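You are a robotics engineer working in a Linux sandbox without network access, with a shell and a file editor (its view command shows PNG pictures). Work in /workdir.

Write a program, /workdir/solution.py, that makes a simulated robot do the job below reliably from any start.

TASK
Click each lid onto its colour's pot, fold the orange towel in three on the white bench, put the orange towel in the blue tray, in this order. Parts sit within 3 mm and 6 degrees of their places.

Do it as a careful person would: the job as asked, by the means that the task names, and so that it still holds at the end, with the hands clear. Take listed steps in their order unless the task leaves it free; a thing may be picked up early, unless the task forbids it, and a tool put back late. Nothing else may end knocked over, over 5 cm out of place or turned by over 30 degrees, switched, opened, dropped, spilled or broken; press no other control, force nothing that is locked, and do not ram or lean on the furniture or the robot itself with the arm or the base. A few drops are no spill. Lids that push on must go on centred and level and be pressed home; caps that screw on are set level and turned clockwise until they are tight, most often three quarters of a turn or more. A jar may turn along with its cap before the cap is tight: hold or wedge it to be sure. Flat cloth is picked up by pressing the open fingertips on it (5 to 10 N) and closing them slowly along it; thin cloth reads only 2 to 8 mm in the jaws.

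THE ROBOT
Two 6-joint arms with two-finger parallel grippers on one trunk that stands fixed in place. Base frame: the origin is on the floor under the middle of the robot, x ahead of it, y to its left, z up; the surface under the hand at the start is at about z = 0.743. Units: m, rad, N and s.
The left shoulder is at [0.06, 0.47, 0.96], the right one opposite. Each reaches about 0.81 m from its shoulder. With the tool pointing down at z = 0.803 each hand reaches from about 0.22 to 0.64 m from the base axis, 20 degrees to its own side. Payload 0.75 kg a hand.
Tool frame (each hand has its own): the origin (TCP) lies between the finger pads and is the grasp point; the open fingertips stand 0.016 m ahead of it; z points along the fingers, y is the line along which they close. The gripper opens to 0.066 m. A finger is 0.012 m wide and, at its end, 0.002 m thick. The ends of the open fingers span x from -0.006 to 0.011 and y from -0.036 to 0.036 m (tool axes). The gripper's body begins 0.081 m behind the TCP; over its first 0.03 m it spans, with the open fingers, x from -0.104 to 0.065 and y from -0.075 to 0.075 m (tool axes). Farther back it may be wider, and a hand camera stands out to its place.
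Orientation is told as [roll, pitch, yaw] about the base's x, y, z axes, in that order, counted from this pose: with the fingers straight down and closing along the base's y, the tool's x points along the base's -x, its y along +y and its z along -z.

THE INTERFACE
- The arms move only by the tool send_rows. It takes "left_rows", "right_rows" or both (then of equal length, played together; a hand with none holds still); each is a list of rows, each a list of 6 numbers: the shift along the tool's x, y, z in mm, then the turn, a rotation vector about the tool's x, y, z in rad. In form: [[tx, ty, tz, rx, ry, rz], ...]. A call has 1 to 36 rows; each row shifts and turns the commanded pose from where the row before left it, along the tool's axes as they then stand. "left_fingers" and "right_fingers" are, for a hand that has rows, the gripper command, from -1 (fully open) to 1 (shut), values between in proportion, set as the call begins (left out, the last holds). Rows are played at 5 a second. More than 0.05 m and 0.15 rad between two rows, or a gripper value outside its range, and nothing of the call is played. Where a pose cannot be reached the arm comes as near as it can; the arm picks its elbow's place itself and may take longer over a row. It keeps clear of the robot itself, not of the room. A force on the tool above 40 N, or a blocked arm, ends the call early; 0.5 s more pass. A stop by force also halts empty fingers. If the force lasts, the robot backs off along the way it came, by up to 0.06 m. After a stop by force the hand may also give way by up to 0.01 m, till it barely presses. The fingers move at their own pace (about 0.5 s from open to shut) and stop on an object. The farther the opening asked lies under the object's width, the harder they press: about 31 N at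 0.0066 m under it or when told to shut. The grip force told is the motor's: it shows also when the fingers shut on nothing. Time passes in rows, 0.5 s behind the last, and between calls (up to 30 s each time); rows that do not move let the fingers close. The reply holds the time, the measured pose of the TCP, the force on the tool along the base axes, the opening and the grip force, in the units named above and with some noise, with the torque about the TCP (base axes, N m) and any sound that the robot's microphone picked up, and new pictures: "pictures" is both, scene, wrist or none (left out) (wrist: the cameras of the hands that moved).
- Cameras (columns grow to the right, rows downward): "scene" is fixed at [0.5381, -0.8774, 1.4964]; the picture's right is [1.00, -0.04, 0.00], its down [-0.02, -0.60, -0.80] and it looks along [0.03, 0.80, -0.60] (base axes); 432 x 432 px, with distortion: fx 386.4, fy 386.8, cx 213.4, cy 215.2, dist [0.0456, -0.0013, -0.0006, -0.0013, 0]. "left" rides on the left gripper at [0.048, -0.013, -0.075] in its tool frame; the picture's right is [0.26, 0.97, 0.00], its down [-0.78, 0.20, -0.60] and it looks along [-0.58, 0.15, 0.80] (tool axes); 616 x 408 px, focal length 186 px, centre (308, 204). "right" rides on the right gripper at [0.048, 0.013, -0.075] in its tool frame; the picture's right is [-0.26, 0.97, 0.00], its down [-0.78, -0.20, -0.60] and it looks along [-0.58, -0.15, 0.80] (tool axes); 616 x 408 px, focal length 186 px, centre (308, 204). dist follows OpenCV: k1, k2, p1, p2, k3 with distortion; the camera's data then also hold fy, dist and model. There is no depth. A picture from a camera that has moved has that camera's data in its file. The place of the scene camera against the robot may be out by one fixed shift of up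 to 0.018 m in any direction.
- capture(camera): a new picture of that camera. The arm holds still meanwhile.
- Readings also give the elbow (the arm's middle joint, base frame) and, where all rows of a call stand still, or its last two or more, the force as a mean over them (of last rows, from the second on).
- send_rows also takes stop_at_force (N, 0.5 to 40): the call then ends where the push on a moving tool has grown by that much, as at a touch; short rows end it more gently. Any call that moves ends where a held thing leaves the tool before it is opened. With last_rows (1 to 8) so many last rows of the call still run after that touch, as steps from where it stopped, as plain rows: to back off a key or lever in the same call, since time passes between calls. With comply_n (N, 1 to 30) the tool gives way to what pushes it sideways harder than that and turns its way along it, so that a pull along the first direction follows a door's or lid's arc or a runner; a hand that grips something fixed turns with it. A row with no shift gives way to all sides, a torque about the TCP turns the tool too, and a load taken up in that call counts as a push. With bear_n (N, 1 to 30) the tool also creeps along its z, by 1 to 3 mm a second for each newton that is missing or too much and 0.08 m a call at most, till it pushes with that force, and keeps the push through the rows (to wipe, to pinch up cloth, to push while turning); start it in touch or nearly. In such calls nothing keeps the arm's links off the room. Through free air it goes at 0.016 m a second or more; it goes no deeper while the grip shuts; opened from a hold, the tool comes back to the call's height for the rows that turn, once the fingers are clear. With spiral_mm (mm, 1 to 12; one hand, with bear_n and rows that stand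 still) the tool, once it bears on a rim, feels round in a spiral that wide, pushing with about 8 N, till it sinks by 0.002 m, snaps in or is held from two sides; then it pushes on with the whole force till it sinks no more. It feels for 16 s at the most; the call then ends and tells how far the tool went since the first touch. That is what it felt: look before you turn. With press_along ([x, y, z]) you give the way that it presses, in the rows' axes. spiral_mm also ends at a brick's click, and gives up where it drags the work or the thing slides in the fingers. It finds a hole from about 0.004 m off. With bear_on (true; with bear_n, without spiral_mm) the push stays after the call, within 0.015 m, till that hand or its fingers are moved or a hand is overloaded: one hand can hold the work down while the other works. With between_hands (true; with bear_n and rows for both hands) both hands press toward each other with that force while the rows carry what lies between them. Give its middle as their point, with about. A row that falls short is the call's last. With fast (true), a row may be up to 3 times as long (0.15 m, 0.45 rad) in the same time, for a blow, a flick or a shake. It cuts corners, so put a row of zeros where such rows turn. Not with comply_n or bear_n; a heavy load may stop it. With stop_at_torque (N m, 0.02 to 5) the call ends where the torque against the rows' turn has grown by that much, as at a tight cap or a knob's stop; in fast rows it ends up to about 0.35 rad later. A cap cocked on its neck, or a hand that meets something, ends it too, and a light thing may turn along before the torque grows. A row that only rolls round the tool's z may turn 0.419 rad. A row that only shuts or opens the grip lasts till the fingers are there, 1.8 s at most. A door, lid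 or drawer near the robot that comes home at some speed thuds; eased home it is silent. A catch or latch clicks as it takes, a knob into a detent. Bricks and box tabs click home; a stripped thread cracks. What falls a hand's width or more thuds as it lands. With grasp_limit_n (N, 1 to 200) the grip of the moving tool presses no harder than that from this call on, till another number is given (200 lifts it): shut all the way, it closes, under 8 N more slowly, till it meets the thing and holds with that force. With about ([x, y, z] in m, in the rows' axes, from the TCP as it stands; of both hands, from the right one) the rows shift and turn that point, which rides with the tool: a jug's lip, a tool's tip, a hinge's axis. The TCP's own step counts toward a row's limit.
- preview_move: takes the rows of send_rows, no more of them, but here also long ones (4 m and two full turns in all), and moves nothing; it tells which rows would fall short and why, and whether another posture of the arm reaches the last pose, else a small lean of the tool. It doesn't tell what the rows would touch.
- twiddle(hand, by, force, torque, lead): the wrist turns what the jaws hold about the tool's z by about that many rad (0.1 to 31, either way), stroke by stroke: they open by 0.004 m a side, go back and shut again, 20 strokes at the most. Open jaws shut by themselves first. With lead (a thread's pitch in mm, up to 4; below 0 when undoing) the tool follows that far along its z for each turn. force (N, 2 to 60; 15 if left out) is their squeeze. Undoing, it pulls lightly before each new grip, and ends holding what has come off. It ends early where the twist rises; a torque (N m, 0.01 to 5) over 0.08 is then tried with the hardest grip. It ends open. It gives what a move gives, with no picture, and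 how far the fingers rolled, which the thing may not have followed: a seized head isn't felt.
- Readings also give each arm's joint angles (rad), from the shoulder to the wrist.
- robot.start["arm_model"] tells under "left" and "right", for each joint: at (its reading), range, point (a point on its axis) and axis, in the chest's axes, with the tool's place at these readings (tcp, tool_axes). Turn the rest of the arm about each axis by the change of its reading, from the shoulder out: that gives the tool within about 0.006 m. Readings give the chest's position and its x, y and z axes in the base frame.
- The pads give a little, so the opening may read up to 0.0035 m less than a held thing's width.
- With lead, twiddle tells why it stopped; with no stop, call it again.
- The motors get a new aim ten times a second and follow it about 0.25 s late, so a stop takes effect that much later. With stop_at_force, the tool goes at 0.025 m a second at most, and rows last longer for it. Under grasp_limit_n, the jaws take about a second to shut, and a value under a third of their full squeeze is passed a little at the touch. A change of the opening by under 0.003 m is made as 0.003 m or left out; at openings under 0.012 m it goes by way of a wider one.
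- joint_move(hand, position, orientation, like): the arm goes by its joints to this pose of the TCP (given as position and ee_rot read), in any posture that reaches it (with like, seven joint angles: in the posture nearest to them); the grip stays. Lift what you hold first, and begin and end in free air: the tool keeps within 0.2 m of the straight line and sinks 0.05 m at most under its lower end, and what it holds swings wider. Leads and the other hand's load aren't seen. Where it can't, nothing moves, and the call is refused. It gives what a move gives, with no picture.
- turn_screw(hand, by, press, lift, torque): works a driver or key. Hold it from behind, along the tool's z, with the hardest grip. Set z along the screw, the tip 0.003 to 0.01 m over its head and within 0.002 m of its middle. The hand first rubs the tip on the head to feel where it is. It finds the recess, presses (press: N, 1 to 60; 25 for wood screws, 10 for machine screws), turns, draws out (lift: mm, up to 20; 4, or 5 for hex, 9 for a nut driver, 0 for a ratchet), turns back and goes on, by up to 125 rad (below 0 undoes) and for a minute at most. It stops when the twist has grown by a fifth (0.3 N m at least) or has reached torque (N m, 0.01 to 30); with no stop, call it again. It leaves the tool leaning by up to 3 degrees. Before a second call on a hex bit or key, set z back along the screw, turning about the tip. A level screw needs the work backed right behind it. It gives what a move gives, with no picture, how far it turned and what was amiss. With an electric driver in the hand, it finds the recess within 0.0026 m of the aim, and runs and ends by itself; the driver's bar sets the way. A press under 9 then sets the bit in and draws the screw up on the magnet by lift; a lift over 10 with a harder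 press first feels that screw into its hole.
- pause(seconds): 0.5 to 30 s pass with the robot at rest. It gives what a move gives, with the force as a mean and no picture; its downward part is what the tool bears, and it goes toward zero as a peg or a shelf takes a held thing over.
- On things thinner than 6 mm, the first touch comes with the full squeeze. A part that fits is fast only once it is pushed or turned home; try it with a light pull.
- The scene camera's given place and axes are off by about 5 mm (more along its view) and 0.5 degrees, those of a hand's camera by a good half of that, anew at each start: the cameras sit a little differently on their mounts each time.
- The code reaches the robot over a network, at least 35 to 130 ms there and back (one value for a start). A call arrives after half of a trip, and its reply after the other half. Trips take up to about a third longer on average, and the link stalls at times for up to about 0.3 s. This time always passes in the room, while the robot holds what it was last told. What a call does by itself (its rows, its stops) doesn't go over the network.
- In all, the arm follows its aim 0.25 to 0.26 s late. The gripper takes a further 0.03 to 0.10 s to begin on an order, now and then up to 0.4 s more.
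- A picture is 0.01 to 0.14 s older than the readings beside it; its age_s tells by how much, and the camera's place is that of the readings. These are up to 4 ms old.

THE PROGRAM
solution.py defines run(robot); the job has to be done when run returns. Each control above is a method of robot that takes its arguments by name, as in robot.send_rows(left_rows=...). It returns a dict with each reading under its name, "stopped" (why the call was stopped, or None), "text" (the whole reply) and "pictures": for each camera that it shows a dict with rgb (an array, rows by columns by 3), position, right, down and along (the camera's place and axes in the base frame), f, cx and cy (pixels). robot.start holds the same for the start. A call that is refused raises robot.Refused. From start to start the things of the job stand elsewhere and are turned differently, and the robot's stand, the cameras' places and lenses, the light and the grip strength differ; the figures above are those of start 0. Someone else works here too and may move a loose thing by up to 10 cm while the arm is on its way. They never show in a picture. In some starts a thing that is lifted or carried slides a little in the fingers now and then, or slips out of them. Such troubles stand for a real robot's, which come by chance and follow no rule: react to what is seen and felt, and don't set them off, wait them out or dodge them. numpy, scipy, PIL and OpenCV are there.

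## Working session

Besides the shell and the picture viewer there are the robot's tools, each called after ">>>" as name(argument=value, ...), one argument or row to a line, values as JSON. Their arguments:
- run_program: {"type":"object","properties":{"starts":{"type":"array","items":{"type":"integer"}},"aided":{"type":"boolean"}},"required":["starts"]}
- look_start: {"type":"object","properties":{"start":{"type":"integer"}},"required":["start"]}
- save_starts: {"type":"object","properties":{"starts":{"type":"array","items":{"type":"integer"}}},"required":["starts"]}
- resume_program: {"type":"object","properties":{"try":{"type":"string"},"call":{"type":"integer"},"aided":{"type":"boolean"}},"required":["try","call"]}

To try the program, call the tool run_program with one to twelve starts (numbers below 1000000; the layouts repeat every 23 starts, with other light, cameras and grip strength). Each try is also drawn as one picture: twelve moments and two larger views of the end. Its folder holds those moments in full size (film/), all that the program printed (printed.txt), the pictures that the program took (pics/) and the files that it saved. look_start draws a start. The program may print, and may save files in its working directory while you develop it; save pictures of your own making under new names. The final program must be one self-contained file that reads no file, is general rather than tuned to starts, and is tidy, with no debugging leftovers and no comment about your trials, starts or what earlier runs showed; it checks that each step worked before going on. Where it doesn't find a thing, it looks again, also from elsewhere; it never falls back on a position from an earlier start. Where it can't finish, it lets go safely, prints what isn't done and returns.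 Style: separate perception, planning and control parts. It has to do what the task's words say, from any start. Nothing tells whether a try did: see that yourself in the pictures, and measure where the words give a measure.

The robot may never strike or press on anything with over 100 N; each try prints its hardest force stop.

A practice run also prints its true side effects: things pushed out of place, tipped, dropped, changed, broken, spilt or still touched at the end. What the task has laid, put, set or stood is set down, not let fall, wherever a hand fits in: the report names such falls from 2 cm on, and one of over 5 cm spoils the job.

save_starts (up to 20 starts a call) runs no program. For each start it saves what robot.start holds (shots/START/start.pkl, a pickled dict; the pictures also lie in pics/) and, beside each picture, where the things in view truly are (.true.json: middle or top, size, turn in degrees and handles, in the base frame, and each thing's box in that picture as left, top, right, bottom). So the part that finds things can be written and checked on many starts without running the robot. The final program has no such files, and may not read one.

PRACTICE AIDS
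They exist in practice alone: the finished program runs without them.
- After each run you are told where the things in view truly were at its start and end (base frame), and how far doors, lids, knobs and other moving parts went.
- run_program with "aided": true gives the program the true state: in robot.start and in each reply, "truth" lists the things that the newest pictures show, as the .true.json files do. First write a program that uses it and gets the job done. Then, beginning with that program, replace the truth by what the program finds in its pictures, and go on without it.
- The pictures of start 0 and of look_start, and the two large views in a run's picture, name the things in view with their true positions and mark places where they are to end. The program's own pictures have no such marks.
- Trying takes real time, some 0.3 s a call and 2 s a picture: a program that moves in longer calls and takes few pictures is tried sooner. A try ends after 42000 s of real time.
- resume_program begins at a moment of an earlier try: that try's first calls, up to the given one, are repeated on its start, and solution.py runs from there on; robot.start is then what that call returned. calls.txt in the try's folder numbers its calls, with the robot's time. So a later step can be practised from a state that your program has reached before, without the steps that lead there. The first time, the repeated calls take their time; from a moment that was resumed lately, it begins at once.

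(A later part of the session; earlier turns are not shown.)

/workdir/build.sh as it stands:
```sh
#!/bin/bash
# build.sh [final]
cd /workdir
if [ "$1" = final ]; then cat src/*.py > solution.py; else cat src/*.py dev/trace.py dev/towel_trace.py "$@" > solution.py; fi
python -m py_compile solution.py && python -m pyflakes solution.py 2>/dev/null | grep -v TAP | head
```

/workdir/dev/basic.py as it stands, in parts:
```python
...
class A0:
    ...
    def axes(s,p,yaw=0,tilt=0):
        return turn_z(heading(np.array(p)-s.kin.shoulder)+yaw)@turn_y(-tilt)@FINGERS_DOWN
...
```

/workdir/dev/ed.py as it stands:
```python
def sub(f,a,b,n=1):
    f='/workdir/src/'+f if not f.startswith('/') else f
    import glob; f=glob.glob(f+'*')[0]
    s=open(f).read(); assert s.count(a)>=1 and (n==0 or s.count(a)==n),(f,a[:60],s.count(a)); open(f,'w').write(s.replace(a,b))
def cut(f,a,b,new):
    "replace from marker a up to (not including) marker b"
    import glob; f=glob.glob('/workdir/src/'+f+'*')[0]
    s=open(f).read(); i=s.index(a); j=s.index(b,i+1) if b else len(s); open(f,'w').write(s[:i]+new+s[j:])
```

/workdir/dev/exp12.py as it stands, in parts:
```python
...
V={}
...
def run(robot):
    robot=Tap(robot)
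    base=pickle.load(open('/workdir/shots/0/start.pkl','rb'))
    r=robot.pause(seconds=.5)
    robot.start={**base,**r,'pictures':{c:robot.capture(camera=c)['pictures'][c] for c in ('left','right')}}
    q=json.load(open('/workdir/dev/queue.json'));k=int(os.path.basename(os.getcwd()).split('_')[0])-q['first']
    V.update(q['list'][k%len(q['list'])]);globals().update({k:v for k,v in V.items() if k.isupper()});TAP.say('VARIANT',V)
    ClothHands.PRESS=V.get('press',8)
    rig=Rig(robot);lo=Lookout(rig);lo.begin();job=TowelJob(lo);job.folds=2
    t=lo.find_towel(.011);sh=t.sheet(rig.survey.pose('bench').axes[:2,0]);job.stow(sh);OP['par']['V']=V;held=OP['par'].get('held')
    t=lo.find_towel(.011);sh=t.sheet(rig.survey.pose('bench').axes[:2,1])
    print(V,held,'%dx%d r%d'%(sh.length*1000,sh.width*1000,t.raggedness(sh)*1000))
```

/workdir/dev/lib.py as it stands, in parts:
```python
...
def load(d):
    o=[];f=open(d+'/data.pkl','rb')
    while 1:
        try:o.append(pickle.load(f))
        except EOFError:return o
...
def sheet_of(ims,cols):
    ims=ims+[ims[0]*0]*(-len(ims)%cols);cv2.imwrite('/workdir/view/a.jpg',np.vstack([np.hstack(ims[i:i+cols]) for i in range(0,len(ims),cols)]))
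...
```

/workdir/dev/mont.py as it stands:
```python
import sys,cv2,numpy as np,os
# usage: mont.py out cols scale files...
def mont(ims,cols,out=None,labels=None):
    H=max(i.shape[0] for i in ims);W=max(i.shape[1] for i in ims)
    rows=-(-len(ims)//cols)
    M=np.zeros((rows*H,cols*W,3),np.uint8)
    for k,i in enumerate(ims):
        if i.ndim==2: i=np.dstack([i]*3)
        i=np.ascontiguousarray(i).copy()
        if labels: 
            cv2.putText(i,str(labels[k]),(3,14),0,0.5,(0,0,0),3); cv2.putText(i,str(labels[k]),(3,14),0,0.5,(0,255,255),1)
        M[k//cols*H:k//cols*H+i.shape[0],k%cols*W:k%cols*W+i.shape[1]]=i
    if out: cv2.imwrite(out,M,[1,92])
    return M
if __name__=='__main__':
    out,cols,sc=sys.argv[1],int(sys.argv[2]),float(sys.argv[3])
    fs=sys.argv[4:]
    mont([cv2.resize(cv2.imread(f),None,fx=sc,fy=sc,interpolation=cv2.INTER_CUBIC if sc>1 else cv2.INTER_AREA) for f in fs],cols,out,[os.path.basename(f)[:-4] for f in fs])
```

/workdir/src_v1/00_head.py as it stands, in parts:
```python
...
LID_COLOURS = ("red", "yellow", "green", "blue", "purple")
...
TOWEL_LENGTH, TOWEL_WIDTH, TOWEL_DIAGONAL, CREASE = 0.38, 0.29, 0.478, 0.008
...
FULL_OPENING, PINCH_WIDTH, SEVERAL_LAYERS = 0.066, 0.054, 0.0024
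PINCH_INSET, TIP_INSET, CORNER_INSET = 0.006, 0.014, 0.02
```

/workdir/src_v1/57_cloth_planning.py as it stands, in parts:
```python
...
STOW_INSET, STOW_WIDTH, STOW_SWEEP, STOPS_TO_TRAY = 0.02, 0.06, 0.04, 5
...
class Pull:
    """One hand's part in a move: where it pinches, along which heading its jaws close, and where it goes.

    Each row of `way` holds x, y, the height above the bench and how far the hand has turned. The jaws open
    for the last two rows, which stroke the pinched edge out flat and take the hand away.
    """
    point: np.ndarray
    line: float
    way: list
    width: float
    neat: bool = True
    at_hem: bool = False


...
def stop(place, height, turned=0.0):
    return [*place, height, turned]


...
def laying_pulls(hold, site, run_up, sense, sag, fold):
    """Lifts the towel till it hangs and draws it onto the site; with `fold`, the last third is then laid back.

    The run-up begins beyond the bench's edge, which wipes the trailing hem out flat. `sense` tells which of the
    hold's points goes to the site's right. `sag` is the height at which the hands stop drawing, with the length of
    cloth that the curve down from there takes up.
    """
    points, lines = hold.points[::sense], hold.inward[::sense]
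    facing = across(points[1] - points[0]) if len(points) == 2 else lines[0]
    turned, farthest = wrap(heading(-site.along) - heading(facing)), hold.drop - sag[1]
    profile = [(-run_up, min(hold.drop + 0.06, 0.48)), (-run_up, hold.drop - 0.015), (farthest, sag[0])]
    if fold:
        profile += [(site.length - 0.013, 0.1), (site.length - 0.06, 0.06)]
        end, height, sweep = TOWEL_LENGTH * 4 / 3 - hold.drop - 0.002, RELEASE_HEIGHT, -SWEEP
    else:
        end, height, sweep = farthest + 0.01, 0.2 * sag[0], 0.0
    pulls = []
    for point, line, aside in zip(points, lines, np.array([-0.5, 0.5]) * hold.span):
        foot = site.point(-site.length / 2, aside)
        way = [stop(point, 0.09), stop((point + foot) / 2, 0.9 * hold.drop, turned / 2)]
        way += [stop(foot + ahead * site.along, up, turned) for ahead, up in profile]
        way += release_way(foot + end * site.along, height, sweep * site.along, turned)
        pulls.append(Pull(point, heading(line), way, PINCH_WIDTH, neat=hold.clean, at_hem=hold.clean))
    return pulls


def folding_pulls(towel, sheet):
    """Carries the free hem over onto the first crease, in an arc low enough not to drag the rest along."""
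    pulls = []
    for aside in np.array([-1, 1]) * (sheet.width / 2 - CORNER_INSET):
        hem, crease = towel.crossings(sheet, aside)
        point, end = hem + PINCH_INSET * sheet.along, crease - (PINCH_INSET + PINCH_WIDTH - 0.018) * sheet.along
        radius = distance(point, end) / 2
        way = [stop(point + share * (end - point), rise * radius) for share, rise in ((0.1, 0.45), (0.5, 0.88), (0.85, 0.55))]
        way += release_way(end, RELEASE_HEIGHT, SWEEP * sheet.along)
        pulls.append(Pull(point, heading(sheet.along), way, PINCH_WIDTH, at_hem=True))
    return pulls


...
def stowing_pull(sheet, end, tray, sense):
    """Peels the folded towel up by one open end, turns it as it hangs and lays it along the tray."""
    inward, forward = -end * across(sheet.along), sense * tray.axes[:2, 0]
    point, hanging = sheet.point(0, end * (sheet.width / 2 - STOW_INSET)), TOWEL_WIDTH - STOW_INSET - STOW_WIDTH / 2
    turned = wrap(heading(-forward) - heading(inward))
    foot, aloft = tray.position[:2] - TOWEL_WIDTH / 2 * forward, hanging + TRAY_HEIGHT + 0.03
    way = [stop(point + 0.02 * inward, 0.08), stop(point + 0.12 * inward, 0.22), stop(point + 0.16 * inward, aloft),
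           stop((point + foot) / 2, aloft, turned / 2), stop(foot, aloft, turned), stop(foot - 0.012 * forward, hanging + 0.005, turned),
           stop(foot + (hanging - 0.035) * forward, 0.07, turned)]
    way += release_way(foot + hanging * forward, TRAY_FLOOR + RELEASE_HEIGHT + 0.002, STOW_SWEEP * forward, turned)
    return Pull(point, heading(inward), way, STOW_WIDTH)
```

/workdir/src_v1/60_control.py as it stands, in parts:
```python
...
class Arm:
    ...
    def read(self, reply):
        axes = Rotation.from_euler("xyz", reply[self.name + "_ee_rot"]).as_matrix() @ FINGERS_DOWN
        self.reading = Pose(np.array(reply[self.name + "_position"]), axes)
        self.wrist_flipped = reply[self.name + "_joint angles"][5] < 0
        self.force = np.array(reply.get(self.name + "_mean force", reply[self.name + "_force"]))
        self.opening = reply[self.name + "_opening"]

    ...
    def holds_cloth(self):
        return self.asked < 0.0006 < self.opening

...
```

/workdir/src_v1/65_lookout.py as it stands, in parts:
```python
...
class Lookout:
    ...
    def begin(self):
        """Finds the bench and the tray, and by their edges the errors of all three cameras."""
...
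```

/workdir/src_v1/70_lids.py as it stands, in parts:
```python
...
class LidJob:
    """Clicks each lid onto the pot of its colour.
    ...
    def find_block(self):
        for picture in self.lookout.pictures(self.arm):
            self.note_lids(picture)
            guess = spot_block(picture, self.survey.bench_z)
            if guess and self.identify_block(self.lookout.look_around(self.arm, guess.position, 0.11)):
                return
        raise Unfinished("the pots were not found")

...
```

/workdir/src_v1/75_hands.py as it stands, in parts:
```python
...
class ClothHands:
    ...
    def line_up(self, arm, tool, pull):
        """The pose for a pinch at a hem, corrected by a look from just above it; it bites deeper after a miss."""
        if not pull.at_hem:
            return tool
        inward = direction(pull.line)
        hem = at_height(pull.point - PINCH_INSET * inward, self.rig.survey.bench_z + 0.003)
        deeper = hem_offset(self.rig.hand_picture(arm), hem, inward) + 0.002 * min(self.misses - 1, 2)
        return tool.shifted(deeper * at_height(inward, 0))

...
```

View /workdir/view/a.jpg

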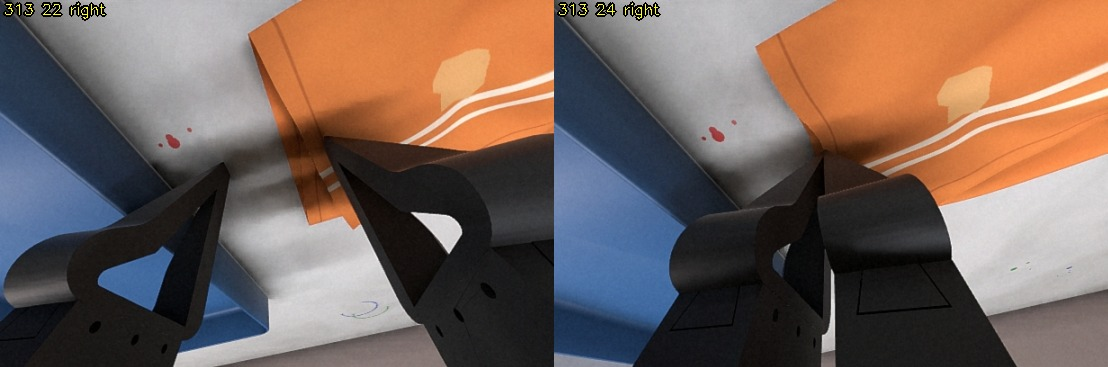

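```bash
cd /workdir/dev && python - <<'E'
from ed import *
sub('57','''    neat: bool = True
    at_hem: bool = False
''','''    neat: bool = True
    inset: float = None
''')
sub('57','neat=hold.clean, at_hem=hold.clean))','hold.clean, PINCH_INSET if hold.clean else None))')
sub('57','way, PINCH_WIDTH, at_hem=True))','way, PINCH_WIDTH, inset=PINCH_INSET))')
sub('57','way, STOW_WIDTH)','way, STOW_WIDTH, inset=STOW_INSET)')
sub('57','''take the hand away.
''','''take the hand away. For a pinch at a
    straight edge, `inset` tells how far inside that edge the point is meant to lie.
''')
sub('75','if not pull.at_hem:','if pull.inset is None:')
sub('75','pull.point - PINCH_INSET * inward','pull.point - pull.inset * inward')
sub('/workdir/dev/exp12.py','lo.begin();job','lo.begin();L=LidJob(lo);L.on=set(LID_COLOURS);L.find_block();L.find_block();job')
E
cd .. && ./build.sh dev/exp12.py; echo '{"first":37,"list":[{"dip":7},{"dip":14,"sink":0.004},{"dip":0},{"dip":25,"sink":0.009}]}' > dev/queue.json
```

```text
(no output)
```

>>> resume_program(
  try="035_start313",
  call=218,
  aided=true,
)

```text
start 313: the program ran to its end; ended at 401 s after 43 calls; force stops 1, the hardest at 48 N; side effects: none; picture: runs/037_start313/film.png
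truly, at the start (base frame, m): paint pot block middle [0.617, 0.424, 0.766], turned 118.0 degrees; purple pot lid middle [0.427, 0.362, 0.747], turned -164.0 degrees; green pot lid middle [0.313, 0.559, 0.747], turned 63.0 degrees; yellow pot lid middle [0.278, 0.185, 0.747], turned 43.0 degrees; red pot lid middle [0.495, 0.213, 0.747], turned 28.0 degrees; blue pot lid middle [0.33, 0.27, 0.747], turned 6.0 degrees; orange towel middle [0.448, 0.033, 0.758], its own corners [[0.365, 0.039, 0.74], [0.481, 0.131, 0.74], [0.535, 0.06, 0.74], [0.418, -0.109, 0.74]], 28% lying open; white bench top [0.565, 0.056, 0.739], turned -90.0 degrees; blue tray top [0.442, -0.313, 0.743], turned -90.0 degrees; blue tray middle [0.442, -0.313, 0.757], turned -90.0 degrees
truly, at the end (base frame, m): paint pot block middle [0.626, 0.423, 0.766], turned 119.0 degrees; purple pot lid middle [0.605, 0.348, 0.788], turned -160.0 degrees; green pot lid middle [0.552, 0.444, 0.788], turned 42.0 degrees; yellow pot lid middle [0.701, 0.401, 0.788], turned 135.0 degrees; red pot lid middle [0.648, 0.497, 0.788], turned 62.0 degrees; blue pot lid middle [0.626, 0.423, 0.788], turned 41.0 degrees; orange towel middle [0.453, -0.003, 0.745], its own corners [[0.413, -0.142, 0.755], [0.402, 0.135, 0.742], [0.521, 0.122, 0.74], [0.514, -0.13, 0.763]], 34% lying open; white bench top [0.565, 0.056, 0.739], turned -90.0 degrees; blue tray top [0.442, -0.313, 0.743], turned -90.0 degrees; blue tray middle [0.442, -0.313, 0.757], turned -90.0 degrees
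{'dip': 7} [51.5] 288x127 r12
```

>>> resume_program(
  try="035_start313",
  call=218,
  aided=true,
)

```text
start 313: the program ran to its end; ended at 389 s after 40 calls; force stops 1, the hardest at 52 N; side effects: none; picture: runs/038_start313/film.png
truly, at the start (base frame, m): paint pot block middle [0.617, 0.424, 0.766], turned 118.0 degrees; purple pot lid middle [0.427, 0.362, 0.747], turned -164.0 degrees; green pot lid middle [0.313, 0.559, 0.747], turned 63.0 degrees; yellow pot lid middle [0.278, 0.185, 0.747], turned 43.0 degrees; red pot lid middle [0.495, 0.213, 0.747], turned 28.0 degrees; blue pot lid middle [0.33, 0.27, 0.747], turned 6.0 degrees; orange towel middle [0.448, 0.033, 0.758], its own corners [[0.365, 0.039, 0.74], [0.481, 0.131, 0.74], [0.535, 0.06, 0.74], [0.418, -0.109, 0.74]], 28% lying open; white bench top [0.565, 0.056, 0.739], turned -90.0 degrees; blue tray top [0.442, -0.313, 0.743], turned -90.0 degrees; blue tray middle [0.442, -0.313, 0.757], turned -90.0 degrees
truly, at the end (base frame, m): paint pot block middle [0.626, 0.423, 0.766], turned 119.0 degrees; purple pot lid middle [0.605, 0.348, 0.788], turned -160.0 degrees; green pot lid middle [0.552, 0.444, 0.788], turned 42.0 degrees; yellow pot lid middle [0.701, 0.401, 0.788], turned 135.0 degrees; red pot lid middle [0.648, 0.497, 0.788], turned 62.0 degrees; blue pot lid middle [0.626, 0.423, 0.788], turned 41.0 degrees; orange towel middle [0.451, 0.015, 0.745], its own corners [[0.403, -0.126, 0.757], [0.406, 0.156, 0.743], [0.523, 0.135, 0.74], [0.508, -0.108, 0.762]], 34% lying open; white bench top [0.565, 0.056, 0.739], turned -90.0 degrees; blue tray top [0.442, -0.313, 0.743], turned -90.0 degrees; blue tray middle [0.442, -0.313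, 0.757], turned -90.0 degrees
{'dip': 14, 'sink': 0.004} 0 288x125 r13
```

>>> resume_program(
  try="035_start313",
  call=218,
  aided=true,
)

```text
start 313: the program ran to its end; ended at 403 s after 44 calls; force stops 0; side effects: none; picture: runs/039_start313/film.png
truly, at the start (base frame, m): paint pot block middle [0.617, 0.424, 0.766], turned 118.0 degrees; purple pot lid middle [0.427, 0.362, 0.747], turned -164.0 degrees; green pot lid middle [0.313, 0.559, 0.747], turned 63.0 degrees; yellow pot lid middle [0.278, 0.185, 0.747], turned 43.0 degrees; red pot lid middle [0.495, 0.213, 0.747], turned 28.0 degrees; blue pot lid middle [0.33, 0.27, 0.747], turned 6.0 degrees; orange towel middle [0.448, 0.033, 0.758], its own corners [[0.365, 0.039, 0.74], [0.481, 0.131, 0.74], [0.535, 0.06, 0.74], [0.418, -0.109, 0.74]], 28% lying open; white bench top [0.565, 0.056, 0.739], turned -90.0 degrees; blue tray top [0.442, -0.313, 0.743], turned -90.0 degrees; blue tray middle [0.442, -0.313, 0.757], turned -90.0 degrees
truly, at the end (base frame, m): paint pot block middle [0.626, 0.423, 0.766], turned 119.0 degrees; purple pot lid middle [0.605, 0.348, 0.788], turned -160.0 degrees; green pot lid middle [0.552, 0.444, 0.788], turned 42.0 degrees; yellow pot lid middle [0.701, 0.401, 0.788], turned 135.0 degrees; red pot lid middle [0.648, 0.497, 0.788], turned 62.0 degrees; blue pot lid middle [0.626, 0.423, 0.788], turned 41.0 degrees; orange towel middle [0.425, -0.329, 0.753], its own corners [[0.57, -0.359, 0.758], [0.289, -0.346, 0.745], [0.287, -0.235, 0.744], [0.572, -0.262, 0.751]], 38% lying open; white bench top [0.565, 0.056, 0.739], turned -90.0 degrees; blue tray top [0.442, -0.313, 0.743], turned -90.0 degrees; blue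 tray middle [0.442, -0.313, 0.757], turned -90.0 degrees
{'dip': 0} [3.6] 157x281 r38
```

>>> resume_program(
  try="035_start313",
  call=218,
  aided=true,
)

```text
start 313: the program ran to its end; ended at 389 s after 40 calls; force stops 1, the hardest at 53 N; side effects: none; picture: runs/040_start313/film.png
truly, at the start (base frame, m): paint pot block middle [0.617, 0.424, 0.766], turned 118.0 degrees; purple pot lid middle [0.427, 0.362, 0.747], turned -164.0 degrees; green pot lid middle [0.313, 0.559, 0.747], turned 63.0 degrees; yellow pot lid middle [0.278, 0.185, 0.747], turned 43.0 degrees; red pot lid middle [0.495, 0.213, 0.747], turned 28.0 degrees; blue pot lid middle [0.33, 0.27, 0.747], turned 6.0 degrees; orange towel middle [0.448, 0.033, 0.758], its own corners [[0.365, 0.039, 0.74], [0.481, 0.131, 0.74], [0.535, 0.06, 0.74], [0.418, -0.109, 0.74]], 28% lying open; white bench top [0.565, 0.056, 0.739], turned -90.0 degrees; blue tray top [0.442, -0.313, 0.743], turned -90.0 degrees; blue tray middle [0.442, -0.313, 0.757], turned -90.0 degrees
truly, at the end (base frame, m): paint pot block middle [0.626, 0.423, 0.766], turned 119.0 degrees; purple pot lid middle [0.605, 0.348, 0.788], turned -160.0 degrees; green pot lid middle [0.552, 0.444, 0.788], turned 42.0 degrees; yellow pot lid middle [0.701, 0.401, 0.788], turned 135.0 degrees; red pot lid middle [0.648, 0.497, 0.788], turned 62.0 degrees; blue pot lid middle [0.626, 0.423, 0.788], turned 41.0 degrees; orange towel middle [0.451, 0.016, 0.745], its own corners [[0.403, -0.125, 0.756], [0.406, 0.157, 0.743], [0.523, 0.135, 0.74], [0.506, -0.107, 0.761]], 35% lying open; white bench top [0.565, 0.056, 0.739], turned -90.0 degrees; blue tray top [0.442, -0.313, 0.743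], turned -90.0 degrees; blue tray middle [0.442, -0.313, 0.757], turned -90.0 degrees
{'dip': 25, 'sink': 0.009} 0 285x126 r13
```

```bash
cd /workdir/dev && for r in 037 038 039 040; do grep -E 'STOP|SEE stow|TEXT' ../runs/${r}_start313/log.txt | cut -c1-200; done; python - <<'E'
from lib import *
ims=[]
for r in ('037','038','039'):
    D=load('../runs/%s_start313'%r);k=[i for i,e in enumerate(D) if e['kind']=='hem'][0]
    for e in [e for e in D[k:] if e['kind']=='pic'][:2]: ims.append(np.ascontiguousarray(e['pic']['rgb'][40:300,120:520,::-1]))
sheet_of(ims[::2]+ims[1::2],3)
E
```

```text
#31 375s STOPPED stopped in row 1 (right hand): the force on the tool passed its limit at 48 N (the readings are from after the stop); the commanded pose is now the measured one
#43 401s SEE stow {'off': [-3.0], 'td': [[3, -6, -5]], 'held': [51.5], 'tilt': [0], 'op': [51.5], 'z': [25], 'V': {'dip': 7}} folds 2 127x288 r12 whole True 0.34 top 30 [[-41,-143,15],[-52,134,2],[67,
#31 376s STOPPED stopped in row 2 (right hand): the force on the tool passed its limit at 52 N (the readings are from after the stop); the commanded pose is now the measured one
#40 389s SEE stow {'off': [-2.5], 'td': [[2, -6, -10]], 'op': [0.0], 'z': [32], 'held': 0, 'tilt': [0], 'V': {'dip': 14, 'sink': 0.004}} folds 2 125x288 r13 whole True 0.34 top 30 [[-42,-143,17],[-45,
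#44 402s SEE stow {'off': [-2.5], 'td': [[2, -5, -4]], 'held': [3.6], 'tilt': [0], 'op': [3.1], 'z': [19], 'V': {'dip': 0}} folds 2 157x281 r38 whole True 0.38 top 29 [[-22,-145,18],[-29,136,5],[81,14
#31 376s STOPPED stopped in row 2 (right hand): the force on the tool passed its limit at 53 N (the readings are from after the stop); the commanded pose is now the measured one
#40 389s SEE stow {'off': [-2.5], 'td': [[1, -3, -17]], 'op': [0.0], 'z': [34], 'held': 0, 'tilt': [0], 'V': {'dip': 25, 'sink': 0.009}} folds 2 126x285 r13 whole True 0.35 top 29 [[-41,-143,16],[-45,
```

```bash
cd /workdir/dev && python - <<'E'
from ed import *
sub('60','return self.asked < 0.0006 < self.opening','return self.asked < 0.0006 < self.opening < 0.02')
s=open('exp12.py').read();i=s.index('_lu=');j=s.index('def run')
s=s[:i]+'''
_stp=stowing_pull
def stowing_pull(sheet,end,tray,sense):
    sense=V.get('sense',sense);p=_stp(sheet,end,tray,sense)
    if 'path' in V:
        f=sense*tray.axes[:2,0];foot=tray.position[:2]-TOWEL_WIDTH/2*f;t=p.way[4][3]
        p.way[4:7]=[stop(foot+a*f,h,t) for a,h in V['path']]
    return p
'''+s[j:]
open('exp12.py','w').write(s)
E
cd .. && ./build.sh dev/exp12.py; echo '{"first":41,"list":[{"sense":-1,"path":[[-0.11,0.305],[-0.11,0.255],[-0.03,0.24],[0.08,0.16],[0.19,0.07]]},{"sense":1,"path":[[-0.05,0.305],[-0.05,0.265],[0.06,0.24],[0.15,0.16],[0.215,0.07]]}]}' > dev/queue.json
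```

```text
(no output)
```

>>> resume_program(
  try="035_start313",
  call=218,
  aided=true,
)

```text
start 313: the program ran to its end; ended at 403 s after 42 calls; force stops 0; side effects: none; picture: runs/041_start313/film.png
truly, at the start (base frame, m): paint pot block middle [0.617, 0.424, 0.766], turned 118.0 degrees; purple pot lid middle [0.427, 0.362, 0.747], turned -164.0 degrees; green pot lid middle [0.313, 0.559, 0.747], turned 63.0 degrees; yellow pot lid middle [0.278, 0.185, 0.747], turned 43.0 degrees; red pot lid middle [0.495, 0.213, 0.747], turned 28.0 degrees; blue pot lid middle [0.33, 0.27, 0.747], turned 6.0 degrees; orange towel middle [0.448, 0.033, 0.758], its own corners [[0.365, 0.039, 0.74], [0.481, 0.131, 0.74], [0.535, 0.06, 0.74], [0.418, -0.109, 0.74]], 28% lying open; white bench top [0.565, 0.056, 0.739], turned -90.0 degrees; blue tray top [0.442, -0.313, 0.743], turned -90.0 degrees; blue tray middle [0.442, -0.313, 0.757], turned -90.0 degrees
truly, at the end (base frame, m): paint pot block middle [0.626, 0.423, 0.766], turned 119.0 degrees; purple pot lid middle [0.605, 0.348, 0.788], turned -160.0 degrees; green pot lid middle [0.552, 0.444, 0.788], turned 42.0 degrees; yellow pot lid middle [0.701, 0.401, 0.788], turned 135.0 degrees; red pot lid middle [0.648, 0.497, 0.788], turned 62.0 degrees; blue pot lid middle [0.626, 0.423, 0.788], turned 41.0 degrees; orange towel middle [0.473, -0.312, 0.751], its own corners [[0.327, -0.274, 0.744], [0.609, -0.261, 0.748], [0.614, -0.388, 0.744], [0.329, -0.37, 0.745]], 36% lying open; white bench top [0.565, 0.056, 0.739], turned -90.0 degrees; blue tray top [0.442, -0.313, 0.743], turned -90.0 degrees; blue tray middle [0.442, -0.313, 0.757], turned -90.0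 degrees
{'sense': -1, 'path': [[-0.11, 0.305], [-0.11, 0.255], [-0.03, 0.24], [0.08, 0.16], [0.19, 0.07]]} [2.7] 136x296 r20
```

>>> resume_program(
  try="035_start313",
  call=218,
  aided=true,
)

```text
start 313: the program ran to its end; ended at 402 s after 41 calls; force stops 0; side effects: none; picture: runs/042_start313/film.png
truly, at the start (base frame, m): paint pot block middle [0.617, 0.424, 0.766], turned 118.0 degrees; purple pot lid middle [0.427, 0.362, 0.747], turned -164.0 degrees; green pot lid middle [0.313, 0.559, 0.747], turned 63.0 degrees; yellow pot lid middle [0.278, 0.185, 0.747], turned 43.0 degrees; red pot lid middle [0.495, 0.213, 0.747], turned 28.0 degrees; blue pot lid middle [0.33, 0.27, 0.747], turned 6.0 degrees; orange towel middle [0.448, 0.033, 0.758], its own corners [[0.365, 0.039, 0.74], [0.481, 0.131, 0.74], [0.535, 0.06, 0.74], [0.418, -0.109, 0.74]], 28% lying open; white bench top [0.565, 0.056, 0.739], turned -90.0 degrees; blue tray top [0.442, -0.313, 0.743], turned -90.0 degrees; blue tray middle [0.442, -0.313, 0.757], turned -90.0 degrees
truly, at the end (base frame, m): paint pot block middle [0.626, 0.423, 0.766], turned 119.0 degrees; purple pot lid middle [0.605, 0.348, 0.788], turned -160.0 degrees; green pot lid middle [0.552, 0.444, 0.788], turned 42.0 degrees; yellow pot lid middle [0.701, 0.401, 0.788], turned 135.0 degrees; red pot lid middle [0.648, 0.497, 0.788], turned 62.0 degrees; blue pot lid middle [0.626, 0.423, 0.788], turned 41.0 degrees; orange towel middle [0.423, -0.324, 0.751], its own corners [[0.567, -0.363, 0.747], [0.279, -0.358, 0.746], [0.282, -0.265, 0.744], [0.561, -0.258, 0.752]], 36% lying open; white bench top [0.565, 0.056, 0.739], turned -90.0 degrees; blue tray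 top [0.442, -0.313, 0.743], turned -90.0 degrees; blue tray middle [0.442, -0.313, 0.757], turned -90.0 degrees
{'sense': 1, 'path': [[-0.05, 0.305], [-0.05, 0.265], [0.06, 0.24], [0.15, 0.16], [0.215, 0.07]]} [3.2] 140x292 r14
```

>>> resume_program(
  try="035_start302",
  call=209,
  aided=true,
)

```text
start 302: the program ran to its end; ended at 394 s after 42 calls; force stops 0; side effects: none; picture: runs/043_start302/film.png
truly, at the start (base frame, m): paint pot block middle [0.644, 0.385, 0.766], turned -5.0 degrees; purple pot lid middle [0.312, 0.242, 0.747], turned 24.0 degrees; green pot lid middle [0.449, 0.458, 0.747], turned 62.0 degrees; yellow pot lid middle [0.355, 0.417, 0.747], turned -38.0 degrees; red pot lid middle [0.467, 0.259, 0.747], turned 123.0 degrees; blue pot lid middle [0.371, 0.559, 0.747], turned -52.0 degrees; orange towel middle [0.475, 0.085, 0.757], its own corners [[0.388, 0.092, 0.739], [0.488, 0.17, 0.774], [0.559, 0.128, 0.739], [0.499, -0.05, 0.741]], 28% lying open; white bench top [0.573, 0.055, 0.739], turned -91.0 degrees; blue tray top [0.449, -0.314, 0.743], turned -91.0 degrees; blue tray middle [0.449, -0.314, 0.756], turned -91.0 degrees
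truly, at the end (base frame, m): paint pot block middle [0.648, 0.385, 0.766], turned -6.0 degrees; purple pot lid middle [0.599, 0.445, 0.788], turned 64.0 degrees; green pot lid middle [0.708, 0.434, 0.788], turned 105.0 degrees; yellow pot lid middle [0.587, 0.336, 0.788], turned -42.0 degrees; red pot lid middle [0.697, 0.325, 0.788], turned 165.0 degrees; blue pot lid middle [0.648, 0.385, 0.788], turned -80.0 degrees; orange towel middle [0.475, -0.32, 0.748], its own corners [[0.337, -0.28, 0.748], [0.622, -0.307, 0.75], [0.617, -0.406, 0.743], [0.332, -0.382, 0.762]], 40% lying open; white bench top [0.573, 0.055, 0.739], turned -91.0 degrees; blue tray top [0.449, -0.314, 0.743], turned -91.0 degrees; blue tray middle [0.449, -0.314, 0.756], turned -91.0 degrees
{'sense': -1, 'path': [[-0.11, 0.305], [-0.11, 0.255], [-0.03, 0.24], [0.08, 0.16], [0.19, 0.07]]} [2.9] 155x295 r14
```

>>> resume_program(
  try="035_start302",
  call=209,
  aided=true,
)

```text
start 302: the program ran to its end; ended at 393 s after 42 calls; force stops 0; side effects: none; picture: runs/044_start302/film.png
truly, at the start (base frame, m): paint pot block middle [0.644, 0.385, 0.766], turned -5.0 degrees; purple pot lid middle [0.312, 0.242, 0.747], turned 24.0 degrees; green pot lid middle [0.449, 0.458, 0.747], turned 62.0 degrees; yellow pot lid middle [0.355, 0.417, 0.747], turned -38.0 degrees; red pot lid middle [0.467, 0.259, 0.747], turned 123.0 degrees; blue pot lid middle [0.371, 0.559, 0.747], turned -52.0 degrees; orange towel middle [0.475, 0.085, 0.757], its own corners [[0.388, 0.092, 0.739], [0.488, 0.17, 0.774], [0.559, 0.128, 0.739], [0.499, -0.05, 0.741]], 28% lying open; white bench top [0.573, 0.055, 0.739], turned -91.0 degrees; blue tray top [0.449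, -0.314, 0.743], turned -91.0 degrees; blue tray middle [0.449, -0.314, 0.756], turned -91.0 degrees
truly, at the end (base frame, m): paint pot block middle [0.648, 0.385, 0.766], turned -6.0 degrees; purple pot lid middle [0.599, 0.445, 0.788], turned 64.0 degrees; green pot lid middle [0.708, 0.434, 0.788], turned 105.0 degrees; yellow pot lid middle [0.587, 0.336, 0.788], turned -42.0 degrees; red pot lid middle [0.697, 0.325, 0.788], turned 165.0 degrees; blue pot lid middle [0.648, 0.385, 0.788], turned -80.0 degrees; orange towel middle [0.431, -0.309, 0.752], its own corners [[0.544, -0.366, 0.754], [0.288, -0.32, 0.745], [0.314, -0.211, 0.743], [0.572, -0.257, 0.754]], 34% lying open; white bench top [0.573, 0.055, 0.739], turned -91.0 degrees; blue tray top [0.449, -0.314, 0.743], turned -91.0 degrees; blue tray middle [0.449, -0.314, 0.756], turned -91.0 degrees
{'sense': 1, 'path': [[-0.05, 0.305], [-0.05, 0.265], [0.06, 0.24], [0.15, 0.16], [0.215, 0.07]]} [3.5] 127x293 r22
```

>>> resume_program(
  try="035_start303",
  call=275,
  aided=true,
)

```text
start 303: the program ran to its end; ended at 528 s after 41 calls; force stops 0; side effects: none; picture: runs/045_start303/film.png
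truly, at the start (base frame, m): paint pot block middle [0.74, 0.383, 0.766], turned 101.0 degrees; purple pot lid middle [0.364, 0.132, 0.747], turned 177.0 degrees; green pot lid middle [0.468, 0.438, 0.747], turned -175.0 degrees; yellow pot lid middle [0.578, 0.199, 0.747], turned -101.0 degrees; red pot lid middle [0.462, 0.213, 0.747], turned -174.0 degrees; blue pot lid middle [0.475, 0.345, 0.747], turned -57.0 degrees; orange towel middle [0.525, -0.005, 0.758], its own corners [[0.447, 0.044, 0.74], [0.526, 0.08, 0.768], [0.601, 0.005, 0.74], [0.458, -0.093, 0.751]], 25% lying open; white bench top [0.595, 0.03, 0.739], turned -94.0 degrees; blue tray top [0.451, -0.331, 0.743], turned -94.0 degrees; blue tray middle [0.451, -0.331, 0.757], turned -94.0 degrees
truly, at the end (base frame, m): paint pot block middle [0.742, 0.386, 0.766], turned 112.0 degrees; purple pot lid middle [0.711, 0.314, 0.788], turned -109.0 degrees; green pot lid middle [0.67, 0.416, 0.788], turned -164.0 degrees; yellow pot lid middle [0.813, 0.355, 0.788], turned -74.0 degrees; red pot lid middle [0.772, 0.457, 0.788], turned -132.0 degrees; blue pot lid middle [0.742, 0.386, 0.788], turned -37.0 degrees; orange towel middle [0.478, -0.325, 0.747], its own corners [[0.33, -0.378, 0.746], [0.616, -0.4, 0.757], [0.6, -0.284, 0.745], [0.335, -0.263, 0.748]], 33% lying open; white bench top [0.595, 0.03, 0.739], turned -94.0 degrees; blue tray top [0.451, -0.331, 0.743], turned -94.0 degrees; blue tray middle [0.451, -0.331, 0.757], turned -94.0 degrees
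{'sense': -1, 'path': [[-0.11, 0.305], [-0.11, 0.255], [-0.03, 0.24], [0.08, 0.16], [0.19, 0.07]]} [4.0] 125x291 r8
```

>>> resume_program(
  try="035_start303",
  call=275,
  aided=true,
)

```text
start 303: the program ran to its end; ended at 528 s after 42 calls; force stops 0; side effects: none; picture: runs/046_start303/film.png
truly, at the start (base frame, m): paint pot block middle [0.74, 0.383, 0.766], turned 101.0 degrees; purple pot lid middle [0.364, 0.132, 0.747], turned 177.0 degrees; green pot lid middle [0.468, 0.438, 0.747], turned -175.0 degrees; yellow pot lid middle [0.578, 0.199, 0.747], turned -101.0 degrees; red pot lid middle [0.462, 0.213, 0.747], turned -174.0 degrees; blue pot lid middle [0.475, 0.345, 0.747], turned -57.0 degrees; orange towel middle [0.525, -0.005, 0.758], its own corners [[0.447, 0.044, 0.74], [0.526, 0.08, 0.768], [0.601, 0.005, 0.74], [0.458, -0.093, 0.751]], 25% lying open; white bench top [0.595, 0.03, 0.739], turned -94.0 degrees; blue tray top [0.451, -0.331, 0.743], turned -94.0 degrees; blue tray middle [0.451, -0.331, 0.757], turned -94.0 degrees
truly, at the end (base frame, m): paint pot block middle [0.742, 0.386, 0.766], turned 112.0 degrees; purple pot lid middle [0.711, 0.314, 0.788], turned -109.0 degrees; green pot lid middle [0.67, 0.416, 0.788], turned -164.0 degrees; yellow pot lid middle [0.813, 0.355, 0.788], turned -74.0 degrees; red pot lid middle [0.772, 0.457, 0.788], turned -132.0 degrees; blue pot lid middle [0.742, 0.386, 0.788], turned -37.0 degrees; orange towel middle [0.439, -0.351, 0.749], its own corners [[0.573, -0.286, 0.753], [0.288, -0.318, 0.767], [0.319, -0.379, 0.75], [0.58, -0.387, 0.746]], 35% lying open; white bench top [0.595, 0.03, 0.739], turned -94.0 degrees; blue tray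 top [0.451, -0.331, 0.743], turned -94.0 degrees; blue tray middle [0.451, -0.331, 0.757], turned -94.0 degrees
{'sense': 1, 'path': [[-0.05, 0.305], [-0.05, 0.265], [0.06, 0.24], [0.15, 0.16], [0.215, 0.07]]} [4.3] 131x296 r12
```

```bash
cd /workdir/dev && python tw.py '04[1-6]' 250 3 stow; grep -h 'SEE stow' ../runs/04[1-6]*/log.txt | sed 's/.path.*folds 2//' | cut -c1-260
```

```text
#42 403s SEE stow {'off': [-2.5], 'td': [[2, -3, -4]], 'held': [2.7], 'tilt': [0], 'op': [2.7], 'z': [21], 'V': {'sense': -1,  136x296 r20 whole True 0.36 top 28 [[30,147,4],[56,-134,8],[-70,-145,4],[-66,140,5]]
#41 402s SEE stow {'off': [-2.5], 'td': [[1, -4, -4]], 'held': [3.2], 'tilt': [0], 'op': [3.1], 'z': [21], 'V': {'sense': 1,  140x292 r14 whole True 0.36 top 29 [[-41,-141,7],[-29,146,6],[64,141,4],[64,-138,12]]
#42 394s SEE stow {'off': [-8.5], 'td': [[1, -4, -5]], 'held': [2.9], 'tilt': [0], 'op': [2.6], 'z': [21], 'V': {'sense': -1,  155x295 r14 whole True 0.4 top 28 [[36,141,9],[28,-145,11],[-71,-147,4],[-66,139,23]]
#42 393s SEE stow {'off': [-8.5], 'td': [[1, -3, -4]], 'held': [3.5], 'tilt': [0], 'op': [3.2], 'z': [19], 'V': {'sense': 1,  127x293 r22 whole True 0.34 top 42 [[-36,-119,16],[-18,140,7],[94,126,5],[75,-136,16]]
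#41 528s SEE stow {'off': [-5.5], 'td': [[1, -5, -5]], 'held': [4.0], 'tilt': [0], 'op': [3.6], 'z': [19], 'V': {'sense': -1,  125x291 r8 whole True 0.33 top 28 [[-59,150,8],[-63,-137,19],[51,-114,7],[56,152,10]]
#42 528s SEE stow {'off': [-6.2], 'td': [[0, -5, -4]], 'held': [4.3], 'tilt': [0], 'op': [3.6], 'z': [21], 'V': {'sense': 1,  131x296 r12 whole True 0.35 top 32 [[62,-136,15],[36,149,29],[-25,120,12],[-39,-141,8]]
```

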